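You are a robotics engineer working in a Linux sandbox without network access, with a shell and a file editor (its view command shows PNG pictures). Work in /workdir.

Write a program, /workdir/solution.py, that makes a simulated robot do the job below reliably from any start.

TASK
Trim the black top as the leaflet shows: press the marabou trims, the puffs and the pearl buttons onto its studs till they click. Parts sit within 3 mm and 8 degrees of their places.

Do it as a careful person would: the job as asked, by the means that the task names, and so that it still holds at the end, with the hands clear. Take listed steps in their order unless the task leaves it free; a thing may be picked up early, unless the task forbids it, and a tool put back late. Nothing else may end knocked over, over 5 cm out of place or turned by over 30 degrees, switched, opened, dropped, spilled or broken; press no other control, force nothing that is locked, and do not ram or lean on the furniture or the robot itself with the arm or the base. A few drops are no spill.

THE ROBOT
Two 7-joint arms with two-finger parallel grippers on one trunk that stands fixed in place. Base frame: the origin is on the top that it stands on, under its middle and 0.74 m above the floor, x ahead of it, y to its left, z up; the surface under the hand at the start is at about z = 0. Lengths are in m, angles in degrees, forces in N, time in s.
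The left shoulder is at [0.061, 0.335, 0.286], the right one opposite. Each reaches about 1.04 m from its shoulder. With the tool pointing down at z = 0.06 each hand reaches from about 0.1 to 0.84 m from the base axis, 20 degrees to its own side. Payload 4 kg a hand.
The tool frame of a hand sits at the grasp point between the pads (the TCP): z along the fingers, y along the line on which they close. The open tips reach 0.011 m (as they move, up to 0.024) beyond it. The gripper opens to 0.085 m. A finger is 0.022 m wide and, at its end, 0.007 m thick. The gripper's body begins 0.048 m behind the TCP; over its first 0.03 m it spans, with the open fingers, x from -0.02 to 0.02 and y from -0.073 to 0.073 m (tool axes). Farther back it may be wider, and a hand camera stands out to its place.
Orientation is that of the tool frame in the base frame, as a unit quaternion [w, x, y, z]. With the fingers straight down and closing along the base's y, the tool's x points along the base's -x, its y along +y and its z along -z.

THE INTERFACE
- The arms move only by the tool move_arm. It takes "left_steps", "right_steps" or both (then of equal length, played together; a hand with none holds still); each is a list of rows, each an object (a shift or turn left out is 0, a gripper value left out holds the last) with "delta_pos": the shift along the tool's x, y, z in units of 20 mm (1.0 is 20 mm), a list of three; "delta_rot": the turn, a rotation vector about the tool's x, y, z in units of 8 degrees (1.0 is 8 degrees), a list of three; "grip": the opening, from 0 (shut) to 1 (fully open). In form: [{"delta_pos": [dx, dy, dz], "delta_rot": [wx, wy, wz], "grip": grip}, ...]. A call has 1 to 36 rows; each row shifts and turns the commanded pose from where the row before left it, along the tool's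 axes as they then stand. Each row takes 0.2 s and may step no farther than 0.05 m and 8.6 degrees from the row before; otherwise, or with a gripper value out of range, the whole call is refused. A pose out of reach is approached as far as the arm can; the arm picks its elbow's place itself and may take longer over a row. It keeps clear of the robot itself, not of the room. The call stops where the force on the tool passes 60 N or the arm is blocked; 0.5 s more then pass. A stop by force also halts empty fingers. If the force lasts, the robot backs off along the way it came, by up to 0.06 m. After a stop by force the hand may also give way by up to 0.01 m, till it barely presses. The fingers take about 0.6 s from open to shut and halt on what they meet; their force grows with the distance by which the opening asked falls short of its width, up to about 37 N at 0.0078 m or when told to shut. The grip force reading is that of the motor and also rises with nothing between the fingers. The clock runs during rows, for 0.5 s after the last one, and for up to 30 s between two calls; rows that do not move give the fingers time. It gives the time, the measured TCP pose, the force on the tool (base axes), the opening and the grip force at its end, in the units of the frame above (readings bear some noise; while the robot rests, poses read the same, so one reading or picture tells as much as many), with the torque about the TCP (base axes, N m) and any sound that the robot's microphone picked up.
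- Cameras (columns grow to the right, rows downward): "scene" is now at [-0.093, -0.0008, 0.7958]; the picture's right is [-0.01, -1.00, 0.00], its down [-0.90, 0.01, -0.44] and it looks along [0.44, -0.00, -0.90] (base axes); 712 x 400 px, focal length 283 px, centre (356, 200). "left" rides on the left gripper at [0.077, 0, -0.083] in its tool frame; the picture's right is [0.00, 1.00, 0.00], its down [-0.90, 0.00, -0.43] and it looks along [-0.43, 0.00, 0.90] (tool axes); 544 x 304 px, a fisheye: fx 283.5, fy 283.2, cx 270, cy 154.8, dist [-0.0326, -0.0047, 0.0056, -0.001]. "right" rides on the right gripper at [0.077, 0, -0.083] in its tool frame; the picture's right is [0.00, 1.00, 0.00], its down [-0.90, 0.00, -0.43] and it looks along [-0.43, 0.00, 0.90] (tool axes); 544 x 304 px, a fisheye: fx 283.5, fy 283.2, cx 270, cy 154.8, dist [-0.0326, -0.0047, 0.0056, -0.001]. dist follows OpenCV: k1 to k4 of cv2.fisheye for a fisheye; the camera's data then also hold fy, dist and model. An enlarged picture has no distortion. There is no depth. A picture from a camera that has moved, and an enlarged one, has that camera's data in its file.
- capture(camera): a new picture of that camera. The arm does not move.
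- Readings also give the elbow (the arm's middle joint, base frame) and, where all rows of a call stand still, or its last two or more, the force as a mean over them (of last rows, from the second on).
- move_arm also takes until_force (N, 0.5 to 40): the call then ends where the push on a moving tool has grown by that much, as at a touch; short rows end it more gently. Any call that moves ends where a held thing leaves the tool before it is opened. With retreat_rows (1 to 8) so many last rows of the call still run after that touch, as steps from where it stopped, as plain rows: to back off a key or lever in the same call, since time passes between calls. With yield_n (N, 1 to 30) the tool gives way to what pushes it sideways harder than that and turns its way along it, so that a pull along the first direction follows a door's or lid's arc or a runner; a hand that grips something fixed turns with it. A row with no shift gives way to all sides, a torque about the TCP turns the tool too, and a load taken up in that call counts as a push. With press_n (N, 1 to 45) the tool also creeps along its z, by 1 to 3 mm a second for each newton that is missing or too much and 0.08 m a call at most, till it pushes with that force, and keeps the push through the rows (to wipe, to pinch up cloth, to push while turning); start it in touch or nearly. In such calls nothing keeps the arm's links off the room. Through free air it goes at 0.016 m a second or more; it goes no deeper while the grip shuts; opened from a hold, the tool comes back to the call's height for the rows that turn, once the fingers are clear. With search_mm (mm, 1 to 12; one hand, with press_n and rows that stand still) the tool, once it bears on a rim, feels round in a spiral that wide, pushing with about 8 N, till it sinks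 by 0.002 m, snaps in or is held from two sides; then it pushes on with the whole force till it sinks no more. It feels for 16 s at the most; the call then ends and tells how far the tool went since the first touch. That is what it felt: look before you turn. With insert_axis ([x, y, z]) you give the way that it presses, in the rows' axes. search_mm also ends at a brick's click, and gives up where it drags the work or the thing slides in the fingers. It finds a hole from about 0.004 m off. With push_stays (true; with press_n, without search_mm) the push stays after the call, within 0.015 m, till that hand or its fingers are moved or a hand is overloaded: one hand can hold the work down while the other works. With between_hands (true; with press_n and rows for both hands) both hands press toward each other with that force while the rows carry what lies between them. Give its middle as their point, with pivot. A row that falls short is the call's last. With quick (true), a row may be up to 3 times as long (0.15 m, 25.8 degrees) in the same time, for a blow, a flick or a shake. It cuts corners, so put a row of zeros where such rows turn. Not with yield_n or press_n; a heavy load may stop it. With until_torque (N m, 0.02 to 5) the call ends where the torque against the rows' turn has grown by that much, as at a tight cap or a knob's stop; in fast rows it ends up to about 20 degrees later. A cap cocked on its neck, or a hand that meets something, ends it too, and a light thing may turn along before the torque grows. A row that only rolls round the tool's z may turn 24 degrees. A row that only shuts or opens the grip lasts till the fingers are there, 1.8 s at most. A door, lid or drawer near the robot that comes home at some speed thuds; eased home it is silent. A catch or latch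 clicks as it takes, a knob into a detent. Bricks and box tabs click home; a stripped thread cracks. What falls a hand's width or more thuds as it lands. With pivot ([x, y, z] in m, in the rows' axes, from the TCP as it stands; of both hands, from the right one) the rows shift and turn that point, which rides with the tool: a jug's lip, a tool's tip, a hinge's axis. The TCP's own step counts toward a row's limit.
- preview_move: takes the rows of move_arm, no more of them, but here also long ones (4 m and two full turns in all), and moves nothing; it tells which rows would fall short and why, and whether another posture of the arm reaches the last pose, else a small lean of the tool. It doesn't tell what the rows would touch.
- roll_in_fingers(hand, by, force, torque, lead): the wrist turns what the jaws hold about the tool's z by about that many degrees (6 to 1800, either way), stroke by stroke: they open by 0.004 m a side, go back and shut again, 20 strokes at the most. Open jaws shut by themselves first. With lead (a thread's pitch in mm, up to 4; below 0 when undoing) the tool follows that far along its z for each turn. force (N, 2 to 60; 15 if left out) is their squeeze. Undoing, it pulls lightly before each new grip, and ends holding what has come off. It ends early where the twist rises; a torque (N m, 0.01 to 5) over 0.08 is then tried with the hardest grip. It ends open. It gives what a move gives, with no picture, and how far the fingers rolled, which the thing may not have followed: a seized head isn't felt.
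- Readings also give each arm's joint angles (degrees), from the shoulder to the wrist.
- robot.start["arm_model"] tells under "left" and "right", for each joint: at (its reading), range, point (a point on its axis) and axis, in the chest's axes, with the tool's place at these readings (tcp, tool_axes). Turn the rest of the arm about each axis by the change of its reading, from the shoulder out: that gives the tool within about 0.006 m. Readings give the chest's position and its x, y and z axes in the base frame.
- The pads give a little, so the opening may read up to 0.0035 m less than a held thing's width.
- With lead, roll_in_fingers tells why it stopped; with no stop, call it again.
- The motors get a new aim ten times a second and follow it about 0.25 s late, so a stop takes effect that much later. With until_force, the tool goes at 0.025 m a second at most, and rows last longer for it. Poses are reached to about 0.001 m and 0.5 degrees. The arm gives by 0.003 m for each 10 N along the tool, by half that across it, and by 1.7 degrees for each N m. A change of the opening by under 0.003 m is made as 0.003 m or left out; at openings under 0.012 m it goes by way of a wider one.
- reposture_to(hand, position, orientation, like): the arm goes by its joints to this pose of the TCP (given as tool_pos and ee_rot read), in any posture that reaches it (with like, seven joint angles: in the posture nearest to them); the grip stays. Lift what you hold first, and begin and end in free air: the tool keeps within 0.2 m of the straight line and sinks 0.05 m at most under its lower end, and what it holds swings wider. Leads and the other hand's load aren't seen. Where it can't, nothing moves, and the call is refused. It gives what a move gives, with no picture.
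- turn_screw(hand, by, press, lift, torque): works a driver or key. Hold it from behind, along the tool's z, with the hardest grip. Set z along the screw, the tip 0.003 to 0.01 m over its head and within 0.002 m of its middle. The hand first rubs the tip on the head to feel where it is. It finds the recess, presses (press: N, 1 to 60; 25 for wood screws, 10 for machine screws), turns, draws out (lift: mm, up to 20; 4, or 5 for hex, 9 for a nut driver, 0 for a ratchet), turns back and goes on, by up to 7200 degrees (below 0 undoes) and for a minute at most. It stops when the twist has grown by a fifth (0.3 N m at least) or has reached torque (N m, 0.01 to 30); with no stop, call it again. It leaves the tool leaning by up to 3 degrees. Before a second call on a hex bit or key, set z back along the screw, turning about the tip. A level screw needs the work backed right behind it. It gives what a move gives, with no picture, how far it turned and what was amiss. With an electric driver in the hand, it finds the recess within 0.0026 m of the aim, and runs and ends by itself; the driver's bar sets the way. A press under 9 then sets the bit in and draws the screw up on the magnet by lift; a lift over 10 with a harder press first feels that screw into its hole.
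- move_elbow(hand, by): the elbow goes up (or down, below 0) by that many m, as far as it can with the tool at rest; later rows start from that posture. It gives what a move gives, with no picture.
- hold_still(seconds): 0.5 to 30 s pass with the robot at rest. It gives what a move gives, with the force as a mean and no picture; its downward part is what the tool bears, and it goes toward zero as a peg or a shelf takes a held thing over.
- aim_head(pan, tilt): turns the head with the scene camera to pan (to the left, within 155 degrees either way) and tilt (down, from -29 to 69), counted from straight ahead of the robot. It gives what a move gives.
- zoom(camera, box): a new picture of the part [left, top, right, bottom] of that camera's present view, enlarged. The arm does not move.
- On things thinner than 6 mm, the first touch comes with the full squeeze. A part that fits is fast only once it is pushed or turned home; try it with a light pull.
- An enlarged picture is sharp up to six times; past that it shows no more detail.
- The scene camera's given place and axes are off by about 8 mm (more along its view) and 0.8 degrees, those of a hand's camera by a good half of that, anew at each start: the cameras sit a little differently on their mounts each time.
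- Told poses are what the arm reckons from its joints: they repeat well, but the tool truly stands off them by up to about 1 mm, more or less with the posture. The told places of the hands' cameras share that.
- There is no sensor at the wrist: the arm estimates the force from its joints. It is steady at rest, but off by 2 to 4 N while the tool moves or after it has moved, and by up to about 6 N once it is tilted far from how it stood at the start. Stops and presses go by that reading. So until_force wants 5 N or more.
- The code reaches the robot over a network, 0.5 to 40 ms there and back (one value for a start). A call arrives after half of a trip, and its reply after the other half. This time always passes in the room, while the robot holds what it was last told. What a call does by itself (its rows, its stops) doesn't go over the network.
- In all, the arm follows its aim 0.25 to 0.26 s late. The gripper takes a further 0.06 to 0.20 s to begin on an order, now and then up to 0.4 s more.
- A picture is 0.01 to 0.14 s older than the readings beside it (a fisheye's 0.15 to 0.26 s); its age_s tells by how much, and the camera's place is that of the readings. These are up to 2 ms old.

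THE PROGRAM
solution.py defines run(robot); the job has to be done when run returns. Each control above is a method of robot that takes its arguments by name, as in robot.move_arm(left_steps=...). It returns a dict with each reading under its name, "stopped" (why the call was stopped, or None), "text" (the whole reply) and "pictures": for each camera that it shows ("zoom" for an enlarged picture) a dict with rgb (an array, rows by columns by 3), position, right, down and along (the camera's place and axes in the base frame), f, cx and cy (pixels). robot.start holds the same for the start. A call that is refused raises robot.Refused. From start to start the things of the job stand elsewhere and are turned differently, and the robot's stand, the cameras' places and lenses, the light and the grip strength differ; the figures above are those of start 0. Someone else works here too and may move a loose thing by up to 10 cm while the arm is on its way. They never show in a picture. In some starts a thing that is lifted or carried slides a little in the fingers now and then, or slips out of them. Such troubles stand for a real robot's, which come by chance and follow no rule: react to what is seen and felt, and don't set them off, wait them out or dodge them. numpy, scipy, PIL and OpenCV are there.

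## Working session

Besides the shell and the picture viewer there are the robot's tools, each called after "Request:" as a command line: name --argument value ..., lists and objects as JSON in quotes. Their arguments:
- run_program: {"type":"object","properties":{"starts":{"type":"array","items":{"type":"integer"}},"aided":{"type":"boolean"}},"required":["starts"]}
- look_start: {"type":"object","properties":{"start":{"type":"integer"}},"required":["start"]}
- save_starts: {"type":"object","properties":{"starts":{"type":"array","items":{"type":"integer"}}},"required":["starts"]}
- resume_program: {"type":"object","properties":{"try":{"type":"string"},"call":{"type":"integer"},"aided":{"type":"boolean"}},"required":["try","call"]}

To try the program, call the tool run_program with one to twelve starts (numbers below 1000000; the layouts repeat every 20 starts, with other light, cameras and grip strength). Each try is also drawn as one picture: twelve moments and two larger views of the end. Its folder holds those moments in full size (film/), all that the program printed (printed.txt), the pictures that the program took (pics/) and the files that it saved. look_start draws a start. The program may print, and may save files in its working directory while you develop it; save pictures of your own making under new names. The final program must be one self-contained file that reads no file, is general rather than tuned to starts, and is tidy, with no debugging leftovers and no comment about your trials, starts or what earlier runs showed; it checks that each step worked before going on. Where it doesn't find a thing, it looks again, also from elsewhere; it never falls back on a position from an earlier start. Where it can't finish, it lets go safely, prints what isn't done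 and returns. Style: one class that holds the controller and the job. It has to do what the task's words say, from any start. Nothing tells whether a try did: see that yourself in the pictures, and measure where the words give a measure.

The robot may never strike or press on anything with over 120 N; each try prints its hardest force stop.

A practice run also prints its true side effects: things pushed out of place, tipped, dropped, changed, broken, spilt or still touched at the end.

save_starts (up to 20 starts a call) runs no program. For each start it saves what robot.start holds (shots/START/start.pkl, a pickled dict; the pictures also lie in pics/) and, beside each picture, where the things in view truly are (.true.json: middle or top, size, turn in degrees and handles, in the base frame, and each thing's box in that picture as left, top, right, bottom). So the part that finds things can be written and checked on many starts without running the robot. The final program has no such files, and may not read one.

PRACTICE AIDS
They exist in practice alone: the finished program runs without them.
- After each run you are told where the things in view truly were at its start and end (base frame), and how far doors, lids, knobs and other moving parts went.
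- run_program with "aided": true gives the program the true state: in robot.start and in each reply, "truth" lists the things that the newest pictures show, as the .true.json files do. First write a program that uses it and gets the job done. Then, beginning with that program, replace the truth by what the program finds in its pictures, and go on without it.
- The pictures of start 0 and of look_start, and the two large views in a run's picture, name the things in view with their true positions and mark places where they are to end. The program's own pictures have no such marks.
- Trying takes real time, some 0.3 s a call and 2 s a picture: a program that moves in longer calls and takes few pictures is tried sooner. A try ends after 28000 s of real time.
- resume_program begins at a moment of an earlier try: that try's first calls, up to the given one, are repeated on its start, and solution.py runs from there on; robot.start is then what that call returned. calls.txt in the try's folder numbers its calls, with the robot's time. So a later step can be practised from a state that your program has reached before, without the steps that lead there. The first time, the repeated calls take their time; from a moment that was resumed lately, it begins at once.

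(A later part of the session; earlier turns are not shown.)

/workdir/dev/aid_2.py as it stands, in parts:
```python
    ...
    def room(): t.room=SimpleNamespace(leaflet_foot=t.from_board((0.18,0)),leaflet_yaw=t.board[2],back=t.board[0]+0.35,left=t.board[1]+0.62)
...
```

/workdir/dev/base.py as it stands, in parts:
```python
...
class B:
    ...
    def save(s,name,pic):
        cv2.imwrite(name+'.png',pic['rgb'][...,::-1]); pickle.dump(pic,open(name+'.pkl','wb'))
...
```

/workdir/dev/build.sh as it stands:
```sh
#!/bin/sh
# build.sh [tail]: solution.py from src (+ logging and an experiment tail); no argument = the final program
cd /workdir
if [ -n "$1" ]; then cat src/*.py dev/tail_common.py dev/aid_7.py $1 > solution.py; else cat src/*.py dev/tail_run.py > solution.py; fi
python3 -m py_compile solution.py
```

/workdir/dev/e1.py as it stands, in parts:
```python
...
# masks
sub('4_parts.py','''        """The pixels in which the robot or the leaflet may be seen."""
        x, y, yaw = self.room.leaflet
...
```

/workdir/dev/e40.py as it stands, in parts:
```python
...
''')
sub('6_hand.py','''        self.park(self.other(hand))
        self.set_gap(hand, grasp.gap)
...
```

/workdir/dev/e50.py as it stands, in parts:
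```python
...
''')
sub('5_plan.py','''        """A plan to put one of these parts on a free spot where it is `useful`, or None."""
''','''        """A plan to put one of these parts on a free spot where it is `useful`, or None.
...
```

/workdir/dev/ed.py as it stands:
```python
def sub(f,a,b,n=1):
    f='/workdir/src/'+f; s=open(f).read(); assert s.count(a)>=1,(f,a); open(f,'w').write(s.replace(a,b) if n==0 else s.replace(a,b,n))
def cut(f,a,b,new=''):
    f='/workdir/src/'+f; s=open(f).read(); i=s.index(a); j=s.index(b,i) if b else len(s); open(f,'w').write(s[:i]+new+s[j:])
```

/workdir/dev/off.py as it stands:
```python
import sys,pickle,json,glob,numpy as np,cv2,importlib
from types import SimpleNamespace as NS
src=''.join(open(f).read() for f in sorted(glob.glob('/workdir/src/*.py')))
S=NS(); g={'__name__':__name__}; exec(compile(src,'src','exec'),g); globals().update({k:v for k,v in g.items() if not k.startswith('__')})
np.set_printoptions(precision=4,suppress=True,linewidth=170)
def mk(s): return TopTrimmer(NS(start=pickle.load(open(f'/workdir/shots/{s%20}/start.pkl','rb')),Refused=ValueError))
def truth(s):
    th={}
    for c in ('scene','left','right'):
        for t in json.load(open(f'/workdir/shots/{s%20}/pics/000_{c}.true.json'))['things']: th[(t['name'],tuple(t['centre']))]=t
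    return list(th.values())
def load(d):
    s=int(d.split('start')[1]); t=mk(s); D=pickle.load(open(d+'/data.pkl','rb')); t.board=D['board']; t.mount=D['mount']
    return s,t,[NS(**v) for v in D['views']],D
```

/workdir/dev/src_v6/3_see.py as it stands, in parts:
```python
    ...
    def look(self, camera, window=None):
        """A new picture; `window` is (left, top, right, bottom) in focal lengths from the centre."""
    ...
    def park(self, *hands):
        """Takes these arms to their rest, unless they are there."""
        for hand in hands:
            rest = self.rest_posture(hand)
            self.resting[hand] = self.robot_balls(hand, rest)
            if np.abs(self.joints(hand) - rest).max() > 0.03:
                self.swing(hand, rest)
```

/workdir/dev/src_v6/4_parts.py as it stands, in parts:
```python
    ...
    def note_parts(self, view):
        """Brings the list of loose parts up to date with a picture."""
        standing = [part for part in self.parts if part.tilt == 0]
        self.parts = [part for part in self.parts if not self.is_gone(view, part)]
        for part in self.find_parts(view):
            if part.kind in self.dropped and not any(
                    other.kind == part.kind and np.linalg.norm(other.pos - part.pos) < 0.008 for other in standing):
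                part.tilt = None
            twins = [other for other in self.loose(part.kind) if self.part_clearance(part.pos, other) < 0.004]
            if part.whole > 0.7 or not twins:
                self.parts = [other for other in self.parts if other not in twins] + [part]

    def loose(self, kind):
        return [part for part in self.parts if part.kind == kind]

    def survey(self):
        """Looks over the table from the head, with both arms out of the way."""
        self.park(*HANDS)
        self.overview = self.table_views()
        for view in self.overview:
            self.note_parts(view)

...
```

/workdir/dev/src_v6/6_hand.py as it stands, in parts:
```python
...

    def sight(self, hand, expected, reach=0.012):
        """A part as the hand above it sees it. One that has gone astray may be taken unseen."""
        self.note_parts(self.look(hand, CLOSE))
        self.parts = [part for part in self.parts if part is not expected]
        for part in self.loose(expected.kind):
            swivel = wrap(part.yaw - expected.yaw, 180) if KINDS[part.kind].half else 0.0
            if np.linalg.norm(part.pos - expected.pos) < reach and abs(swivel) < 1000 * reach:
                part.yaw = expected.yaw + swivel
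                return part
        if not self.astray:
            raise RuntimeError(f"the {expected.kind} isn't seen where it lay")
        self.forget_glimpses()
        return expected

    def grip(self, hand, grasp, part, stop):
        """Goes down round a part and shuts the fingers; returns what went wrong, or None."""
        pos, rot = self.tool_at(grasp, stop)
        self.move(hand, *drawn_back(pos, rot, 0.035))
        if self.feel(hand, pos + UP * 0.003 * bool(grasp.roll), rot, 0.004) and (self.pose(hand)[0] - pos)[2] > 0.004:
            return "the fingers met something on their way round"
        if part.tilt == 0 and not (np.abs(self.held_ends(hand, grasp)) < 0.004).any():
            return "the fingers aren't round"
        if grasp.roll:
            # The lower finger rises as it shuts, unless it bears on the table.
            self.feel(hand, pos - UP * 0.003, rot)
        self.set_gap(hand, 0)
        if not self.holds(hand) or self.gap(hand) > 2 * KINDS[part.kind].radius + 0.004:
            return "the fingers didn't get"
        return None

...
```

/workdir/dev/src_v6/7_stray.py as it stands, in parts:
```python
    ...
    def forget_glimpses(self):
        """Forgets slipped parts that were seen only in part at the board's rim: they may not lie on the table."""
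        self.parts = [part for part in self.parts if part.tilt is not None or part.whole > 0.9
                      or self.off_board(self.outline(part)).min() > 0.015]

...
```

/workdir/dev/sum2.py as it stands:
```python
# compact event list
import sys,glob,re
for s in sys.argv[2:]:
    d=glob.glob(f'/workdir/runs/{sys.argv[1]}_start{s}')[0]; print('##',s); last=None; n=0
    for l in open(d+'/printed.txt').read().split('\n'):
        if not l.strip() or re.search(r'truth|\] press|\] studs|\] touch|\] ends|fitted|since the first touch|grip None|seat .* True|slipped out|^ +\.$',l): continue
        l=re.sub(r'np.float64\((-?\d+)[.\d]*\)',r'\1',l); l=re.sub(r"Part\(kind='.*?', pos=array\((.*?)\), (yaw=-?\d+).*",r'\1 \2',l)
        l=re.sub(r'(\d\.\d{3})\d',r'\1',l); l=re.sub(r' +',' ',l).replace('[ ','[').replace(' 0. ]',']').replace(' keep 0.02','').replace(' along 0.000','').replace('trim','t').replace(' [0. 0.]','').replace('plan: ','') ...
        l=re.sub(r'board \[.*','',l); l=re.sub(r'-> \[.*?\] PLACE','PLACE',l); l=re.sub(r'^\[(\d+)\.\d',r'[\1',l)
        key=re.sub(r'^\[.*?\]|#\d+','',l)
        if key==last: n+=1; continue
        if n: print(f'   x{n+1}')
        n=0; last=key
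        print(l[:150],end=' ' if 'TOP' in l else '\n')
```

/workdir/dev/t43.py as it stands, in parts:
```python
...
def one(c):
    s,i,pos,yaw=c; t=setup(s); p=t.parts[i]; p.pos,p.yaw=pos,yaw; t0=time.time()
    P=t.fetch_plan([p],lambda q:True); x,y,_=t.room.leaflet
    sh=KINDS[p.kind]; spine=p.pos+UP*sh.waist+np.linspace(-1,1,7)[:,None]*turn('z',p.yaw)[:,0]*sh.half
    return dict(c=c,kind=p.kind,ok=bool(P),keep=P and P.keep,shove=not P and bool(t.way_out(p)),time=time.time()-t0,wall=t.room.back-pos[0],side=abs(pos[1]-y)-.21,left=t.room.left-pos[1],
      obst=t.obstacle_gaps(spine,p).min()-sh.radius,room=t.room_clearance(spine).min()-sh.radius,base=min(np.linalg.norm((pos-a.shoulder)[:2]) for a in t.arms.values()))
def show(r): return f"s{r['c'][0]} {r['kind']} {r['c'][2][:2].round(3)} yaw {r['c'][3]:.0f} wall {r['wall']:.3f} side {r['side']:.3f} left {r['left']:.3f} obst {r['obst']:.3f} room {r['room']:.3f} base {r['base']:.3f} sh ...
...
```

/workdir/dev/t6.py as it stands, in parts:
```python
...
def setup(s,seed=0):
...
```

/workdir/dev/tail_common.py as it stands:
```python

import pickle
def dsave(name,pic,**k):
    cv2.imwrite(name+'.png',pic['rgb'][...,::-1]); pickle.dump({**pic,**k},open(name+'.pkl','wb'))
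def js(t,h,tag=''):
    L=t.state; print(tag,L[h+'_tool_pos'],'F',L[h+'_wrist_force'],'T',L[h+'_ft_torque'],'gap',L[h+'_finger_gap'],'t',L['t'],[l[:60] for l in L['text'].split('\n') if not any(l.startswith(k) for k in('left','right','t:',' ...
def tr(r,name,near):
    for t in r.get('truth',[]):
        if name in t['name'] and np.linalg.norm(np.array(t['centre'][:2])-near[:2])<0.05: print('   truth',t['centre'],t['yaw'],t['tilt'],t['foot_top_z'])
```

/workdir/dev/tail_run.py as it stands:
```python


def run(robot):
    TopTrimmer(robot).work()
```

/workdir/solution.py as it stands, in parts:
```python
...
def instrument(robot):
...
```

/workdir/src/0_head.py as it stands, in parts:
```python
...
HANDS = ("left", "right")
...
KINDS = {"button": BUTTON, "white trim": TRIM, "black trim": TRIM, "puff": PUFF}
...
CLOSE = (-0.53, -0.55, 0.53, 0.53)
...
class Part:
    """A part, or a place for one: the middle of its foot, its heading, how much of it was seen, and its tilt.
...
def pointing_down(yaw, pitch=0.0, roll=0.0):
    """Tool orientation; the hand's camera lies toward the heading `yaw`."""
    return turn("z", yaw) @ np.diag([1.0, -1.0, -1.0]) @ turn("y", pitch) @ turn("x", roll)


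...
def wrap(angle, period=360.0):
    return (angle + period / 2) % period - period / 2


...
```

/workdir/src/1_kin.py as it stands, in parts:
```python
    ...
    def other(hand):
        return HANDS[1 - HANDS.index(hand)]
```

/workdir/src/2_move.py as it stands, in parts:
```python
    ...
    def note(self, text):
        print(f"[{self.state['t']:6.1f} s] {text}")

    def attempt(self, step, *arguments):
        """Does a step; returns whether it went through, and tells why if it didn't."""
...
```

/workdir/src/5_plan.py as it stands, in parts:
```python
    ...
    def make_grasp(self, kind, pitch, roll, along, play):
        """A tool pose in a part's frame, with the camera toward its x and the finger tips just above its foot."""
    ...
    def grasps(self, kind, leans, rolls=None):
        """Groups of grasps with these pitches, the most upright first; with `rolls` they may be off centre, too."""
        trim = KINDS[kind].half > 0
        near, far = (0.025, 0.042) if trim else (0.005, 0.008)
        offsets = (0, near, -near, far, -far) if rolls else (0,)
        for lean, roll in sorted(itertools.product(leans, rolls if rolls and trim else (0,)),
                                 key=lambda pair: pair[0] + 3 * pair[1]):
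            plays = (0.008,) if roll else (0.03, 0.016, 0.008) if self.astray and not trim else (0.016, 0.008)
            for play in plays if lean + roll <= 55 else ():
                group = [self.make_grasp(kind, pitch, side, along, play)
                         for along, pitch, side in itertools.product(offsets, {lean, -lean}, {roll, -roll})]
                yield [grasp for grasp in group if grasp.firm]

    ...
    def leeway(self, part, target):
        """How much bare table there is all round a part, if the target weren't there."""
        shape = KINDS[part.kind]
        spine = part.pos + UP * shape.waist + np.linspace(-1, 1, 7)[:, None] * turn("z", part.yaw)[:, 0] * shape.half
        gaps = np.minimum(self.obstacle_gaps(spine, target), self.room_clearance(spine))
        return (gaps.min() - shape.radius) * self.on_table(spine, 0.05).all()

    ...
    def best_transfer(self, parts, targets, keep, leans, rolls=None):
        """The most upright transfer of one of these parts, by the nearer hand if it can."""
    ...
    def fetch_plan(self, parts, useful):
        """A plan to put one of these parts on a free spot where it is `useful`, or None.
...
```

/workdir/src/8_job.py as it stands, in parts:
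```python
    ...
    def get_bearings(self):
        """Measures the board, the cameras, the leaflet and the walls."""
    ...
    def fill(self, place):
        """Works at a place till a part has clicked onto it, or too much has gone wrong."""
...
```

```bash
cd /workdir; grep -v "^ *\.$" runs/039_start102/printed.txt | cut -c1-190 | head -50
```

```text
keys ['stopped', 'text', 't', 'chest position', 'chest axes', 'head pan, tilt', 'truth', 'pictures', 'arm_model'] []
[ 212.1 s] left camera fitted to the studs within 0.10 mm
[ 241.4 s] right camera fitted to the studs within 0.21 mm
[ 252.9 s] stray #18 button score 0.04 None
[ 252.9 s] search #18 button
[ 337.8 s] plan: #25 button [ 0.6478 -0.1883  0.    ] yaw 0 tilt 0.0 -> [ 0.4765 -0.3111  0.    ] spot right [-45.   0.] along 0.011 keep 0.005
[ 359.2 s] the button isn't seen where it lay
[ 371.4 s] stray #32 button score 0.05 None
[ 371.4 s] search #32 button
[ 472.7 s] plan: #40 button [ 0.6481 -0.1883  0.    ] yaw 0 tilt 0.0 -> [ 0.4765 -0.3111  0.    ] spot right [45.  0.] along -0.011 keep 0.005
      #41 truth button [0.651, -0.188, 0.007] in tool [-7.  1. 22.] yaw -32.0 tilt 0 z [0.0, 0.013]
[ 492.7 s] ends [ 0.2 -0.6]
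[ 493.7 s] grip None gap 0.02 force 33.3
[ 503.0 s] touch [0.8 0.1 1.8] F [0.4, -0.1, -2.0]
[ 504.1 s] touch [0.7 0.1 1.8] F [0.4, -0.9, -1.6]
[ 506.1 s] plan: #42 button [ 0.4765 -0.3111  0.    ] yaw 0 tilt 0.0 -> [0.2544 0.0492 0.0237] PLACE right [0. 0.] along 0.000 keep 0.02
      #43 truth button [0.475, -0.312, 0.007] in tool [ 1. -0. 19.] yaw -47.0 tilt 0 z [0.0, 0.013]
[ 524.1 s] ends [0.6 0.8]
[ 525.3 s] grip None gap 0.0196 force 34.3
      #44 truth button [0.475, -0.312, 0.007] in tool [ 1. -0. 19.] yaw -47.0 tilt 0 z [0.0, 0.013]
[ 526.3 s] ends [0.6 0.8]
      #45 truth button [0.256, 0.051, 0.053] in tool [ 1. -0. 19.] yaw -47.0 tilt 1 z [0.046, 0.059]
[ 532.9 s] studs [-0.4  1.  -0. ]
[ 537.9 s] touch [ 0.1 -0.3  5.4] F [-1.0, 0.9, -0.5]
[ 539.2 s] touch [ 0.1 -0.3  5.4] F [-0.9, 0.8, 0.1]
[ 540.9 s] press 15 : [0.2534 0.0498 0.0498] F [-1.3, -1.4, 14.1] gap 0.0196 fast False []
[ 542.6 s] press 25 : [0.2532 0.0494 0.049 ] F [-1.7, -1.4, 23.5] gap 0.0196 fast True ['snap']
[ 544.3 s] press 5 : [0.2532 0.0494 0.049 ] F [-0.4, 4.1, 4.1] gap 0.0196 fast True []
[ 544.3 s] seat button True off [-0.1 -0.7 -0.7]
3
```

View /workdir/runs/039_start102/film.png

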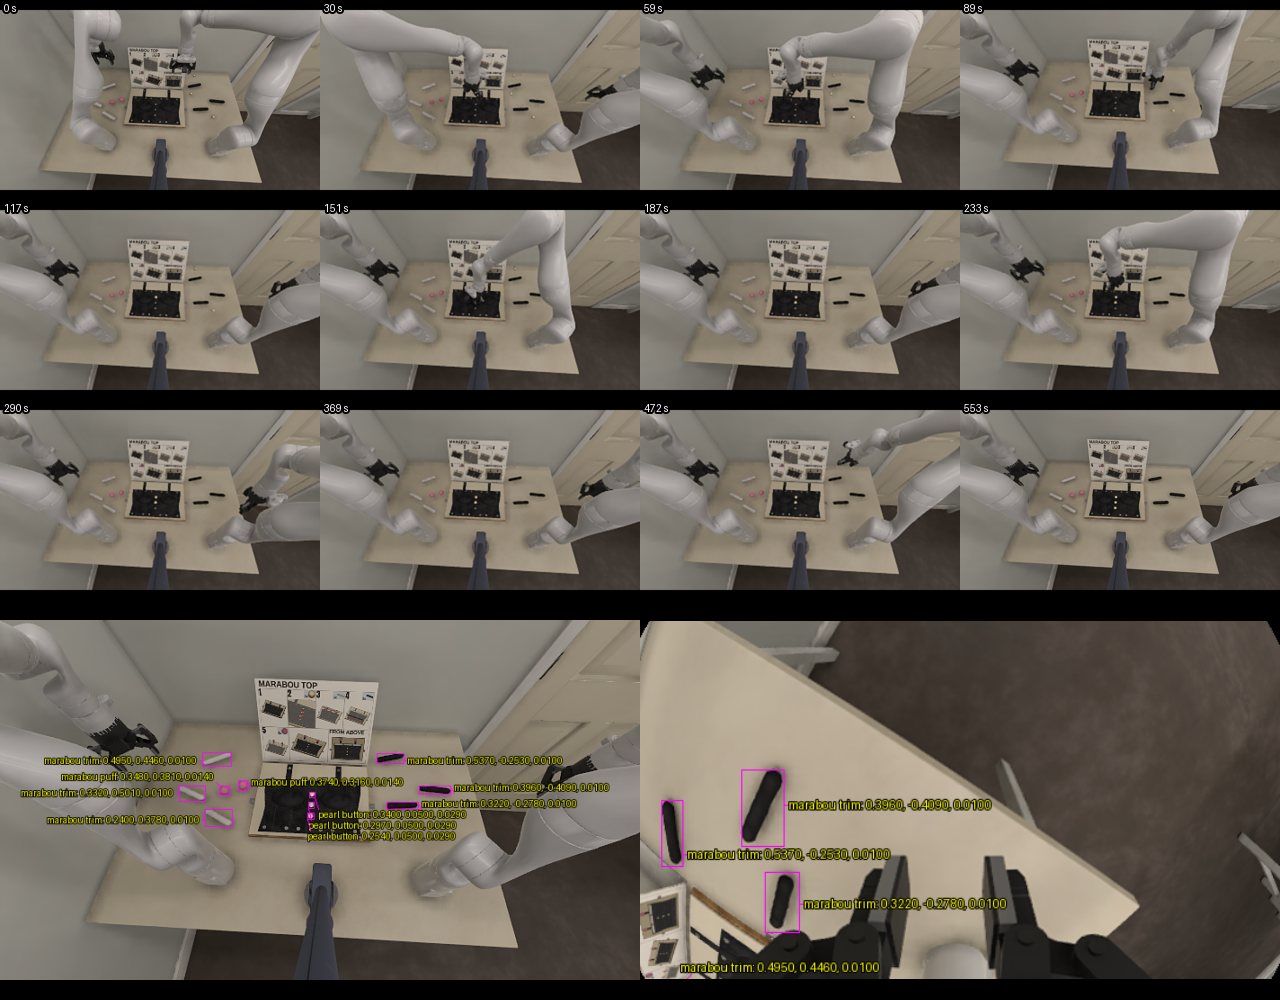

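```bash
cd /workdir; cat dev/aid_12.py | head -50; cat > dev/aid_14.py <<'E'
def run(robot):
    t=instrument(robot)
    oc=t.carry_out
    def co(P): t.note(f"behind {t.reaching_behind}"); return oc(P)
    t.carry_out=co
    try:
        t.get_bearings(); t.survey(); x,y,yaw=t.room.leaflet
        rng=np.random.default_rng(int(abs(t.parts[0].pos[0])*1e4))
        for kind,side,spots in (('button',-1,[(.043,.028),(.06,.018),(.09,.014),(.025,.04)]),('puff',1,[(.043,.025),(.045,.022),(.05,.021)]),('button',-1,[(.06,.016),(.09,.014)]),('white trim',1,[(.12,.02),(.10,.02),(.08,.022)])):
            t.reaching_behind=False; t.survey(); P=None
            for k in rng.permutation(len(spots)):
                dx,dy=spots[k]; spot=np.r_[t.room.back-dx,0,0]; spot[1]=y+side*(.21+dy)+np.tan(np.radians(yaw))*(spot[0]-x)
                target=Part(kind,spot,yaw); t.reaching_behind=True
                P=t.best_transfer([p for p in t.loose(kind) if p.tilt==0],[target],.003,(10,17,25,35,45),(0,14,26))
                if P: break
            if not P: t.note(f'NO PUT {kind}'); continue
            t.note(f'PUT {kind} {spots[k]}')
            if not t.attempt(t.carry_out,P): t.attempt(t.recover,kind); continue
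            keep=[p for p in t.parts if p.kind==kind][:-1]
            ol=t.loose; t.loose=lambda k_: [p for p in ol(k_) if k_!=kind or all(np.linalg.norm(p.pos-o.pos)>.02 for o in keep)]
            t.fill([p for p in t.places if p.kind==kind and p not in t.placed][0])
            t.loose=ol; t.note(f'PLACED {len(t.placed)}')
        t.park(*HANDS)
    except Exception: print(traceback.format_exc())
    t.save()
E
sh dev/build.sh dev/aid_14.py
```

```text
# stress test: the harness lets go of each trim at the board's edge
def run(robot):
    t=instrument(robot)
    rng=np.random.default_rng(int(abs(robot.start['pictures']['scene']['rgb'].astype(int).sum())))
    oc=t.carry; count={}
    t.wrap_('shove',lambda p: t.note(f'SHOVE {p.pos} {p.yaw:.0f}'))
    def carry(hand,grasp,poses):
        key=t.now
        if len(poses)>6 and count.get(key,0)<1 and len(poses)!=14:
            count[key]=1
            held=t.held_part(hand,grasp); start=np.r_[held.pos,held.yaw]
            for n in range(40):
                off=rng.uniform(.008,.018)
                if n<25: xy,yaw=(-.139-off,rng.uniform(-.18,.18)),90
                else: xy,yaw=(rng.uniform(-.1,.12),rng.choice([-1,1])*(.2095+off)),0
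                yaw=held.yaw+wrap(yaw+rng.uniform(-5,5)-held.yaw,180)
                stops=t.route(hand,t.joints(hand),grasp,start,np.r_[t.from_board(xy),yaw],.01)
                if stops: break
            else: return oc(hand,grasp,poses)
            oc(hand,grasp,t.way(grasp,stops))
            t.set_gap(hand,t.gap(hand)+.008); t.play(hand,[{}]*2); t.set_gap(hand,0)
            t.note(f"DROP {grasp.kind} at {t.pose(hand)[0]} gap {t.gap(hand)}")
            try: t.check_hold(hand,grasp)
            finally:
                t.look('scene',(-.8,-.6,.8,.6))
                print('      LIES',[(x['centre'],x['yaw'],x['tilt']) for x in t.last['truth'] or [] if grasp.kind.split()[-1] in x['name'] and 'leaf' not in x['name'] and np.linalg.norm(np.array(x['centre'][:2])-t.pose(hand)[0][:2])<0.12 and not any(np.linalg.norm(p.pos[:2]-x['centre'][:2])<.003 for p in t.placed)],'board',t.board[:2])
        return oc(hand,grasp,poses)
    t.carry=carry
    try:
        t.get_bearings()
        for i in (3,4,6,7,8):
            t.now=i; t.attempt(t.fill,t.places[i])
        t.park(*HANDS); print('PLACED',len(t.placed))
    except Exception: print(traceback.format_exc())
    t.save()
```

Request:
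run_program --starts '[2,1,7,12]' --aided true

```text
start 2: the program ran to its end; ended at 817 s after 256 calls; force stops 0; side effects: none; picture: runs/040_start2/film.png
truly, at the start (base frame, m): marabou trim middle [0.24, 0.378, 0.01], turned -116.0 degrees; marabou trim middle [0.332, 0.501, 0.01], turned 68.0 degrees; marabou trim middle [0.495, 0.446, 0.01], turned 119.0 degrees; marabou trim middle [0.537, -0.254, 0.01], turned -74.0 degrees; marabou trim middle [0.322, -0.278, 0.01], turned 96.0 degrees; marabou trim middle [0.396, -0.409, 0.01], turned 86.0 degrees; marabou puff middle [0.348, 0.381, 0.014], turned -78.0 degrees; marabou puff middle [0.374, 0.316, 0.014], turned 22.0 degrees; pearl button middle [0.458, -0.222, 0.007], turned 171.0 degrees; pearl button middle [0.268, -0.361, 0.007], turned -156.0 degrees; pearl button middle [0.648, -0.263, 0.007], turned -36.0 degrees; trimming leaflet middle [0.594, 0.05, 0.133], turned -90.0 degrees
truly, at the end (base frame, m): marabou trim middle [0.24, 0.378, 0.01], turned -116.0 degrees; marabou trim middle [0.332, 0.501, 0.01], turned 68.0 degrees; marabou trim middle [0.495, 0.446, 0.01], turned 119.0 degrees; marabou trim middle [0.537, -0.254, 0.01], turned -74.0 degrees; marabou trim middle [0.322, -0.278, 0.01], turned 96.0 degrees; marabou trim middle [0.396, -0.409, 0.01], turned 86.0 degrees; marabou puff middle [0.348, 0.381, 0.014], turned -78.0 degrees; marabou puff middle [0.374, 0.316, 0.014], turned 22.0 degrees; pearl button middle [0.458, -0.222, 0.007], turned 171.0 degrees; pearl button middle [0.34, 0.05, 0.029], turned -151.0 degrees; pearl button middle [0.637, -0.176, 0.007], turned -22.0 degrees
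 778.2 s] PLACED 1
[ 786.1 s] NO PUT white trim
                                                                                                                                                                                                                                                                                                                                                                                                                                                                                                                                                                                                                                                                                                                                                                                                                                                                                                                                                                                                                                                                                                                                                                                                                                                                                                                                                                                                                                                                                                                                                                                                                                                                                                                                                                                                                                                                                                                                                                                                                                                                                                                                                                                                                                                                                                                                                                                                                                                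                                                                                                  .

start 1: the program ran to its end; ended at 1885 s after 656 calls; force stops 0; side effects: none; picture: runs/040_start1/film.png
truly, at the start (base frame, m): marabou trim middle [0.197, 0.482, 0.01], turned -94.0 degrees; marabou trim middle [0.655, 0.481, 0.01], turned 0.0 degrees; marabou trim middle [0.488, 0.612, 0.01], turned -87.0 degrees; marabou trim middle [0.568, -0.185, 0.01], turned 70.0 degrees; marabou trim middle [0.123, 0.044, 0.01], turned -136.0 degrees; marabou trim middle [0.146, -0.175, 0.01], turned -116.0 degrees; marabou puff middle [0.572, 0.545, 0.014], turned 97.0 degrees; marabou puff middle [0.598, 0.628, 0.014], turned -149.0 degrees; pearl button middle [0.353, -0.134, 0.007], turned 85.0 degrees; pearl button middle [0.499, -0.291, 0.007], turned -173.0 degrees; pearl button middle [0.371, -0.061, 0.007], turned -103.0 degrees; trimming leaflet middle [0.637, 0.229, 0.133], turned -88.0 degrees
truly, at the end (base frame, m): marabou trim middle [0.197, 0.482, 0.01], turned -94.0 degrees; marabou trim middle [0.655, 0.481, 0.01], turned 1.0 degrees; marabou trim middle [0.488, 0.612, 0.01], turned -87.0 degrees; marabou trim middle [0.568, -0.185, 0.01], turned 70.0 degrees; marabou trim middle [0.123, 0.044, 0.01], turned -136.0 degrees; marabou trim middle [0.146, -0.175, 0.01], turned -116.0 degrees; marabou puff middle [0.572, 0.545, 0.014], turned 97.0 degrees; marabou puff middle [0.698, 0.458, 0.018], turned -171.0 degrees; pearl button middle [0.654, 0.008, 0.019], turned 73.0 degrees; pearl button middle [0.655, 0.007, 0.007], turned -171.0 degrees; pearl button middle [0.371, -0.061, 0.007], turned -103.0 degrees
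1863.2 s] PLACED 0
[1865.6 s] NO PUT white trim
                                                                                                                                                                                                                                                                                                                                                                                                                                                                                                                                                                                                                                                                                                                                                                                                                                                                                                                                                                                                                                                                                                                                                                                                                                                                                                                                                                                                                                                                                                                                                                                                                                                                                                                                                                                                                                                                                                                                                                                                                                                                                                                                                                                                                                                                                                                                                                                                                                                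                                                                                                  .

start 7: the program ran to its end; ended at 555 s after 132 calls; force stops 0; side effects: none; picture: runs/040_start7/film.png
truly, at the start (base frame, m): marabou trim middle [0.237, 0.399, 0.01], turned -175.0 degrees; marabou trim middle [0.539, 0.43, 0.01], turned 62.0 degrees; marabou trim middle [0.51, 0.303, 0.01], turned -76.0 degrees; marabou trim middle [0.19, -0.423, 0.01], turned 125.0 degrees; marabou trim middle [0.546, -0.342, 0.01], turned 96.0 degrees; marabou trim middle [0.194, -0.306, 0.01], turned -143.0 degrees; marabou puff middle [0.349, 0.347, 0.014], turned 47.0 degrees; marabou puff middle [0.331, 0.273, 0.014], turned -75.0 degrees; pearl button middle [0.303, -0.308, 0.007], turned 137.0 degrees; pearl button middle [0.409, -0.356, 0.007], turned -45.0 degrees; pearl button middle [0.346, -0.304, 0.007], turned -97.0 degrees; trimming leaflet middle [0.541, -0.007, 0.133], turned -91.0 degrees
truly, at the end (base frame, m): marabou trim middle [0.237, 0.399, 0.01], turned -175.0 degrees; marabou trim middle [0.539, 0.43, 0.01], turned 62.0 degrees; marabou trim middle [0.51, 0.303, 0.01], turned -76.0 degrees; marabou trim middle [0.19, -0.423, 0.01], turned 125.0 degrees; marabou trim middle [0.546, -0.342, 0.01], turned 96.0 degrees; marabou trim middle [0.194, -0.306, 0.01], turned -143.0 degrees; marabou puff middle [0.593, 0.226, 0.014], turned 104.0 degrees; marabou puff middle [0.331, 0.273, 0.014], turned -75.0 degrees; pearl button middle [0.244, -0.384, 0.007], turned 145.0 degrees; pearl button middle [0.43, -0.353, 0.007], turned -49.0 degrees; pearl button middle [0.346, -0.304, 0.007], turned -97.0 degrees
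t round the button
[ 554.4 s] NO PUT white trim
                                                                                                                                                                                                                                                                                                                                                                                                                                                                                                                                                                                                                                                                                                                                                                                                                                                                                                                                                                                                                                                                                                                                                                                                                                                                                                                                                                                                                                                                                                                                                                                                                                                                                                                                                                                                                                                                                                                                                                                                                                                                                                                                                                                                                                                                                                                                                                                                                                                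                                                                                                  .

start 12: the program ran to its end; ended at 1426 s after 471 calls; force stops 0; side effects: none; picture: runs/040_start12/film.png
truly, at the start (base frame, m): marabou trim middle [0.348, 0.388, 0.01], turned -173.0 degrees; marabou trim middle [0.481, 0.316, 0.01], turned -110.0 degrees; marabou trim middle [0.167, 0.224, 0.01], turned -156.0 degrees; marabou trim middle [0.6, -0.461, 0.01], turned -47.0 degrees; marabou trim middle [0.402, -0.276, 0.01], turned -145.0 degrees; marabou trim middle [0.256, -0.301, 0.01], turned -114.0 degrees; marabou puff middle [0.683, 0.26, 0.014], turned -87.0 degrees; marabou puff middle [0.402, 0.282, 0.014], turned -156.0 degrees; pearl button middle [0.574, -0.324, 0.007], turned 61.0 degrees; pearl button middle [0.61, -0.255, 0.007], turned 75.0 degrees; pearl button middle [0.408, -0.348, 0.007], turned 99.0 degrees; trimming leaflet middle [0.643, 0.004, 0.133], turned -92.0 degrees
truly, at the end (base frame, m): marabou trim middle [0.348, 0.388, 0.01], turned -173.0 degrees; marabou trim middle [0.481, 0.316, 0.01], turned -110.0 degrees; marabou trim middle [0.167, 0.224, 0.01], turned -156.0 degrees; marabou trim middle [0.6, -0.461, 0.01], turned -47.0 degrees; marabou trim middle [0.402, -0.276, 0.01], turned -145.0 degrees; marabou trim middle [0.256, -0.301, 0.01], turned -114.0 degrees; marabou puff middle [0.683, 0.26, 0.014], turned -87.0 degrees; marabou puff middle [0.402, 0.282, 0.014], turned -156.0 degrees; pearl button middle [0.574, -0.324, 0.007], turned 61.0 degrees; pearl button middle [0.655, -0.221, 0.007], turned 74.0 degrees; pearl button middle [0.408, -0.348, 0.007], turned 99.0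 degrees
1397.3 s] PLACED 0
[1398.6 s] NO PUT white trim
                                                                                                                                                                                                                                                                                                                                                                                                                                                                                                                                                                                                                                                                                                                                                                                                                                                                                                                                                                                                                                                                                                                                                                                                                                                                                                                                                                                                                                                                                                                                                                                                                                                                                                                                                                                                                                                                                                                                                                                                                                                                                                                                                                                                                                                                                                                                                                                                                                       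                                                                                                           .
```

```bash
cd /workdir; python3 dev/sum2.py 040 2 1 7 12 | grep -v "stray.*None" | cut -c1-130 | awk '{k=$0; sub(/^\[[0-9]+\] /,"",k); gsub(/#[0-9]+/,"",k); if (c[k]++<3 || $0 ~ /^##|PUT|PLACED/) print}' | head -130
```

```text
## 2
[79] PUT button (0.06, 0.018)
[79] behind True
[79] #18 button [0.644 -0.264] yaw 0 tilt 0.0 -> [0.633 -0.179] spot right [-35. 0.] along 0.007 keep 0.003
[123] behind True
[123] #23 button [0.633 -0.179] yaw -0 tilt 0.0 -> [0.474 -0.310] spot right [-45. 0.] along 0.011 keep 0.004
[148] the button isn't seen where it lay
[153] search #30 button
[228] behind True
[228] #38 button [0.635 -0.178] yaw 0 tilt 0.0 -> [0.474 -0.310] spot right [45. 0.] along -0.011 keep 0.004
[252] the button isn't seen where it lay
[263] search #45 button
[339] the button can't be reached
   x10
[649] PLACED 0
[651] PUT puff (0.043, 0.025)
[651] #86 puff [0.375 0.315] yaw 0 tilt 0.0 -> [0.650 0.283] spot left [-45. 0.] along 0.019 keep 0.003
[683] the puff isn't seen where it lay
[689] PUT button (0.06, 0.016)
[689] #93 button [0.265 -0.360] yaw 0 tilt 0.0 -> [0.633 -0.177] spot right [45. 0.] along -0.011 keep 0.003
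[739] behind False
[739] #98 button [0.587 -0.222] yaw 0 tilt 0.0 PLACE right
[778] PLACED 1
[786] NO PUT white t
## 1
[80] PUT button (0.09, 0.014)
[80] #18 button [0.497 -0.292] yaw 0 tilt 0.0 -> [0.655 0.005] spot right [-17. 0.] along 0.003 keep 0.003
[129] #23 button [0.655 0.005] yaw 2 tilt 0.0 -> [0.526 -0.081] spot right [-35. 0.] along 0.007 keep 0.01
[153] the button isn't seen where it lay
[159] #27 button [0.654 0.005] yaw 0 tilt 0.0 -> [0.526 -0.081] spot right [-45. 0.] along 0.011 keep 0.01
[188] #31 button [0.654 0.005] yaw 0 tilt 0.0 -> [0.526 -0.081] spot right [-17. 0.] along 0.003 keep 0.004
[233] #35 button [0.654 0.005] yaw 0 tilt 0.0 -> [0.526 -0.081] spot right [-25. 0.] along 0.004 keep 0.004
[279] #39 button [0.654 0.005] yaw 0 tilt 0.0 -> [0.526 -0.081] spot right [-45. 0.] along 0.011 keep 0.004
[319] #43 button [0.654 0.005] yaw 0 tilt 0.0 -> [0.526 -0.081] spot right [45. 0.] along -0.011 keep 0.004
[357] #47 button [0.654 0.005] yaw 0 tilt 0.0 -> [0.526 -0.081] spot right [45. 0.] along -0.011 keep 0.004
[398] the button can't be reached
   x5
[555] PLACED 0
[558] PUT puff (0.043, 0.025)
[558] #69 puff [0.599 0.626] yaw 0 tilt 0.0 -> [0.702 0.465] spot left [-45. 0.] along 0.016 keep 0.003
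[606] behind False
[606] #74 puff [0.702 0.465] yaw 2 tilt 0.0 -> [0.407 0.519] spot left [-45. 0.] along 0.019 keep 0.005
[629] the puff isn't seen where it lay
[637] search #81 puff
[679] the puff can't be reached
   x11
[1028] PLACED 0
[1030] PUT button (0.09, 0.014)
[1030] #121 button [0.351 -0.134] yaw 0 tilt 0.0 -> [0.655 0.005] spot right [-17. 0.] along 0.003 keep 0.003
[1095] search #129 button
[1473] no loose button can be found
[1858] no loose button can be found
[1863] PLACED 0
[1865] NO PUT white t
## 7
[78] PUT button (0.043, 0.028)
[78] #18 button [0.408 -0.355] yaw 0 tilt 0.0 -> [0.602 -0.246] spot right [-45. 0.] along 0.011 keep 0.003
 ! move_arm 108.3 ['stopped in row 7 (right hand): the held thing left the tool; the commanded pose is now the measured one']
[113] PUT puff (0.05, 0.021)
[113] #26 puff [0.349 0.347] yaw 0 tilt 0.0 -> [0.595 0.222] spot left [-35. 0.] along 0.012 keep 0.003
[169] the puff can't be reached
   x12
[169] PLACED 0
[169] PUT button (0.09, 0.014)
[169] #70 button [0.302 -0.308] yaw 0 tilt 0.0 -> [0.555 -0.231] spot right [-17. 0.] along 0.003 keep 0.003
[548] grip the fingers aren't round gap 0.036 force 0.0
[550] the fingers aren't round the button
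[554] NO PUT white t
## 12
[78] PUT button (0.043, 0.028)
[78] #18 button [0.608 -0.255] yaw 0 tilt 0.0 -> [0.701 -0.237] spot right [-45. 0.] along 0.011 keep 0.003
[103] grip the fingers aren't round gap 0.035 force 0.0
[106] the fingers aren't round the button
[111] PUT puff (0.05, 0.021)
[111] #27 puff [0.684 0.260] yaw 0 tilt 0.0 -> [0.694 0.232] spot left [-35. 0.] along 0.012 keep 0.003
[148] the puff isn't seen where it lay
[154] PUT button (0.09, 0.014)
[154] #34 button [0.608 -0.256] yaw 0 tilt 0.0 -> [0.654 -0.221] spot right [-17. 0.] along 0.003 keep 0.003
[188] #39 button [0.654 -0.221] yaw -2 tilt 0.0 -> [0.485 -0.320] spot right [-35. 0.] along 0.007 keep 0.01
[311] #54 button [0.654 -0.222] yaw 0 tilt 0.0 -> [0.485 -0.320] spot right [-45. 0.] along 0.011 keep 0.01
[440] #69 button [0.654 -0.222] yaw 0 tilt 0.0 -> [0.485 -0.320] spot right [-25. 0.] along 0.004 keep 0.01
[568] #84 button [0.655 -0.222] yaw 0 tilt 0.0 -> [0.485 -0.320] spot right [-45. 0.] along 0.011 keep 0.01
[699] #99 button [0.654 -0.222] yaw 0 tilt 0.0 -> [0.485 -0.320] spot right [-17. 0.] along 0.003 keep 0.004
[835] #114 button [0.654 -0.222] yaw 0 tilt 0.0 -> [0.485 -0.320] spot right [-35. 0.] along 0.007 keep 0.004
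[976] #129 button [0.654 -0.222] yaw 0 tilt 0.0 -> [0.485 -0.320] spot right [45. 0.] along -0.011 keep 0.004
[1123] #144 button [0.654 -0.222] yaw 0 tilt 0.0 -> [0.485 -0.320] spot right [45. 0.] along -0.011 keep 0.004
[1271] the button can't be reached
   x4
[1397] PLACED 0
[1398] NO PUT white t
```

```bash
cd /workdir/dev; python3 vw.py 4 400 040s2:23m,38m,86m 040s1:23m,31m,43m,74m 040s12:18m,19m,27m,39m,69m
```

```text
040s2 23m [('button', [0.6349, -0.1789], 0, np.float64(0.47))]
040s2 38m [('button', [0.6352, -0.1763], 0, np.float64(0.69))]
040s2 86m [('puff', [0.348, 0.3799], 0, np.float64(1.0)), ('puff', [0.3737, 0.3124], 0, np.float64(0.61))]
040s1 23m [('button', [0.6559, 0.005], 0, np.float64(0.47))]
040s1 31m [('button', [0.6562, 0.0056], 0, np.float64(0.47))]
040s1 43m [('button', [0.6561, 0.0065], 0, np.float64(0.64))]
040s1 74m []
040s12 18m [('button', [0.5737, -0.3235], 0, np.float64(1.0)), ('button', [0.6091, -0.2567], 0, np.float64(1.0))]
040s12 19m [('button', [0.5738, -0.323], 0, np.float64(0.81)), ('button', [0.6094, -0.2553], 0, np.float64(0.47))]
040s12 27m [('puff', [0.6829, 0.2594], 0, np.float64(0.69))]
040s12 39m [('button', [0.6554, -0.2214], 0, np.float64(0.47))]
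040s12 69m [('button', [0.6557, -0.2212], 0, np.float64(0.47))]
```

View /workdir/v/a.png

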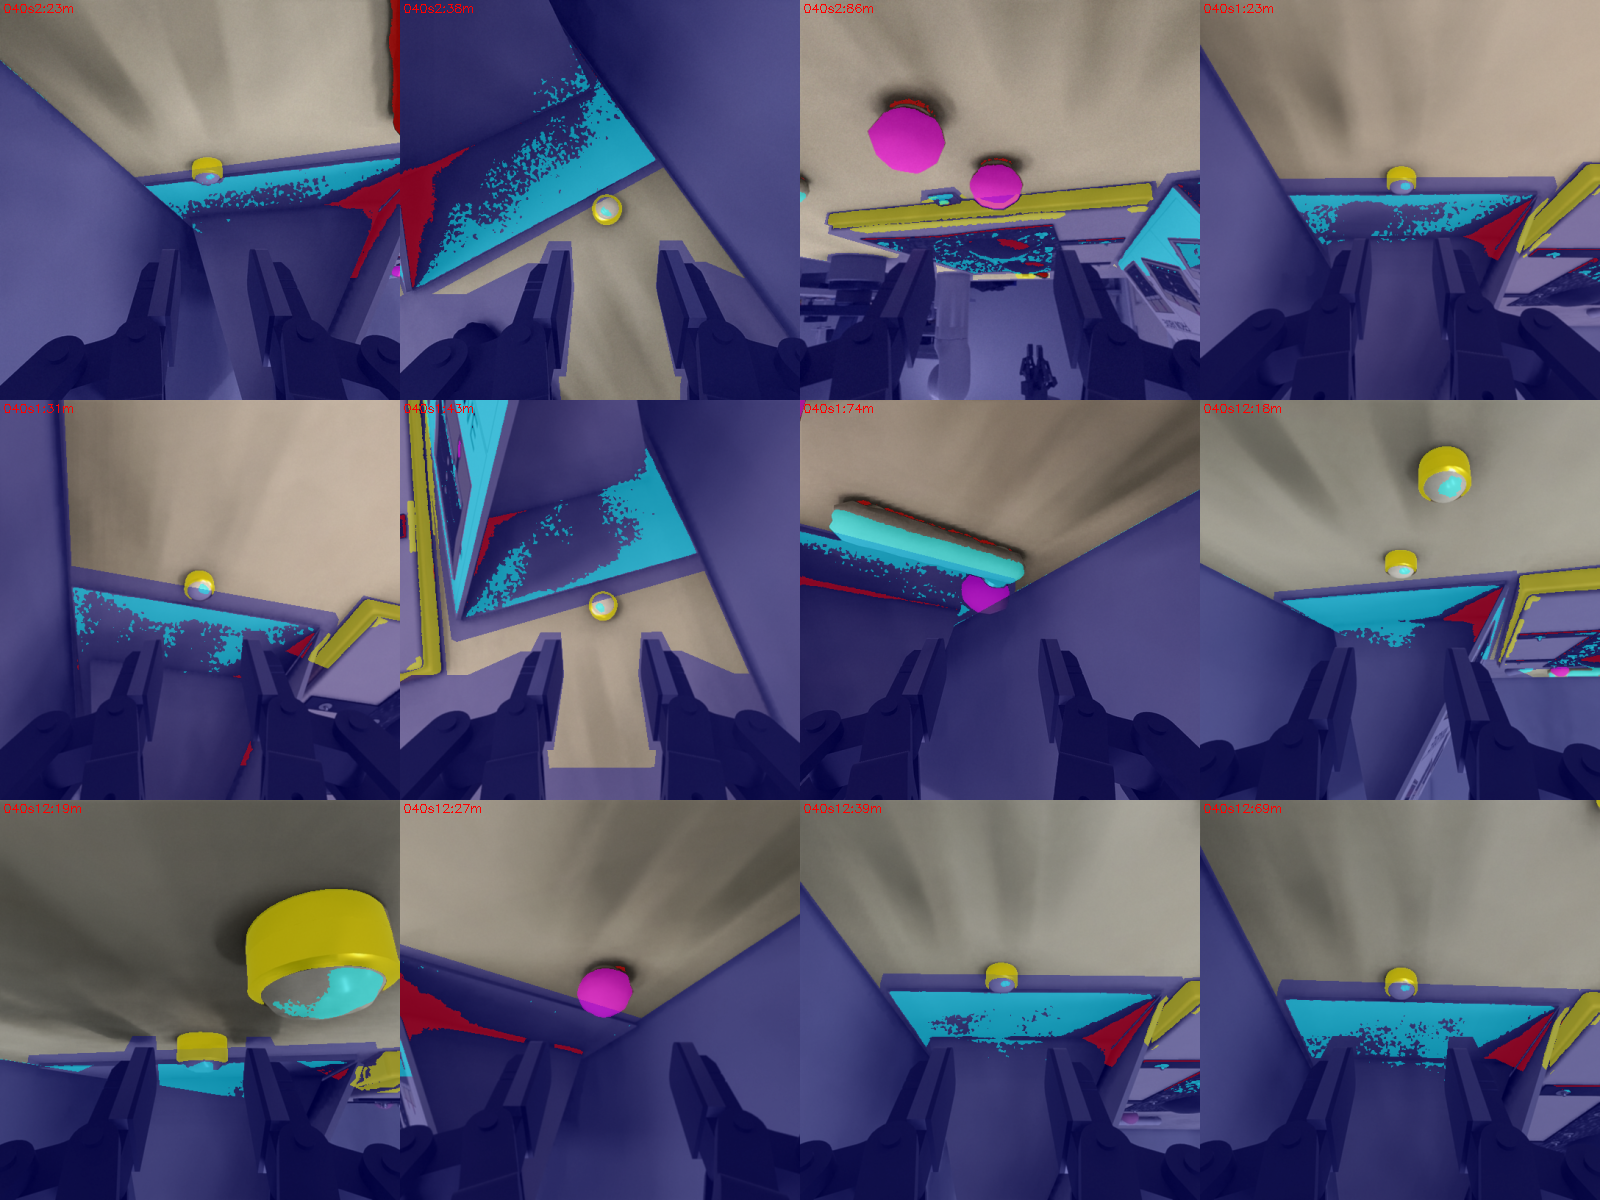

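```bash
cd /workdir/dev
cat > e51.py <<'E'
from ed import *
sub('4_parts.py','''            if part.whole > 0.7 or not twins:
''','''            if all(part.whole > min(other.whole, 0.7) for other in twins):
''')
cut('6_hand.py','    def sight(self','    def grip(self','''    def sight(self, hand, expected, reach=0.012):
        """A part as the hand above it sees it; as it was expected if it has gone astray or the picture can't tell."""
        expected.whole = 0.0
        self.note_parts(self.look(hand, CLOSE))
        unrefuted = expected in self.parts
        self.parts = [part for part in self.parts if part is not expected]
        for part in self.loose(expected.kind):
            swivel = wrap(part.yaw - expected.yaw, 180) if KINDS[part.kind].half else 0.0
            if np.linalg.norm(part.pos - expected.pos) < reach and abs(swivel) < 1000 * reach:
                part.yaw = expected.yaw + swivel
                return part
        if self.astray:
            self.forget_glimpses()
        elif not unrefuted:
            raise RuntimeError(f"the {expected.kind} isn't seen where it lay")
        return expected

''')
sub('6_hand.py','''        if part.tilt == 0 and not (np.abs''','''        overlooked = part.tilt == 0 and rot[2, 0] > -0.5
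        if overlooked and not (np.abs''')
sub('6_hand.py','overlooked = part','in_view = part'); sub('6_hand.py','if overlooked and','if in_view and')
sub('5_plan.py','''                group = [self.make_grasp(kind, pitch, side, along, play)
                         for along, pitch, side in itertools.product(offsets, {lean, -lean}, {roll, -roll})]
''','''                group = [self.make_grasp(kind, pitch, side, along, play) for along, pitch, side in itertools.product(
                    offsets, sorted({lean, -lean}, reverse=True), {roll, -roll})]
''')
E
python3 e51.py; cat > t47.py <<'E'
from t43 import *
tot,R=pickle.load(open('mc.pkl','rb'))
for r in R:
    if not r['ok']: r=one(r['c']); print(r['keep'],show(r))
def two(a):
    s,kind,side,dx,dy,yaw=a; t=setup(s); t.parts=[]; x,y,_=t.room.leaflet
    p=Part(kind,np.array([t.room.back-dx,y+side*(.21+dy),0]),yaw); t.parts=[p]
    P=t.fetch_plan([p],lambda q:True)
    if not P: return '    --    '
    e=Rotation.from_matrix(pointing_down(0).T@P.grasp.rot).as_euler('YXZ',degrees=True).round().astype(int)
    return f"{'H' if t.reaching_behind else ' '}{P.keep*1000:<2.0f}/{e[0]:3d}/{e[1]:3d}"
with Pool(2) as pool:
    DX,DY=(.065,.09,.12,.16,.2),(.014,.02,.026,.035)
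    R=pool.map(two,[(2,'white trim',1,dx,dy,0) for dx in DX for dy in DY]); print(DY)
    for i,dx in enumerate(DX): print(f'{dx:.3f}',*R[i*len(DY):(i+1)*len(DY)])
E
OMP_NUM_THREADS=1 OPENBLAS_NUM_THREADS=1 python3 t47.py
```

```text
None s1 white trim [0.62  0.459] yaw 0 wall 0.124 side 0.020 left 0.385 obst 0.053 room 0.008 base 0.575 shove False 6s
(0.014, 0.02, 0.026, 0.035)
0.065 H4 /-17/ 26 H4 /-10/ 26  5 /-10/ 32  5 /  0/ 26
0.090     --     H4 /-10/ 32  5 /-10/ 32  5 /  0/ 26
0.120     --     H4 /-17/ 32  5 / 25/-26  8 /-17/ 26
0.160  5 /  0/ 26  8 /-10/ 26  8 /-10/ 20  8 / 10/  0
0.200  8 /  0/ 26  20/  0/ 20  20/ 10/  0  20/ 10/  0
```

```bash
cd /workdir; python3 - <<'E'
s=open('dev/aid_14.py').read()
s=s.replace("[(.12,.02),(.10,.02),(.08,.022)]","[(.066,.019),(.08,.022),(.09,.023)]").replace("[(.043,.025),(.045,.022),(.05,.021)]","[(.045,.026),(.055,.024)]")
s=s.replace("P=t.best_transfer([p for p in t.loose(kind) if p.tilt==0],[target],.003,(10,17,25,35,45),(0,14,26))","P=t.leeway(target,None)>0 and t.best_transfer([p for p in t.loose(kind) if p.tilt==0],[target],.0045,(10,17,25,35,45),(0,14,26,32))")
s=s.replace("[(.06,.016),(.09,.014)]","[(.06,.018),(.075,.016),(.09,.014)]")
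open('dev/aid_14.py','w').write(s)
E
sh dev/build.sh dev/aid_14.py
```

```text
(no output)
```

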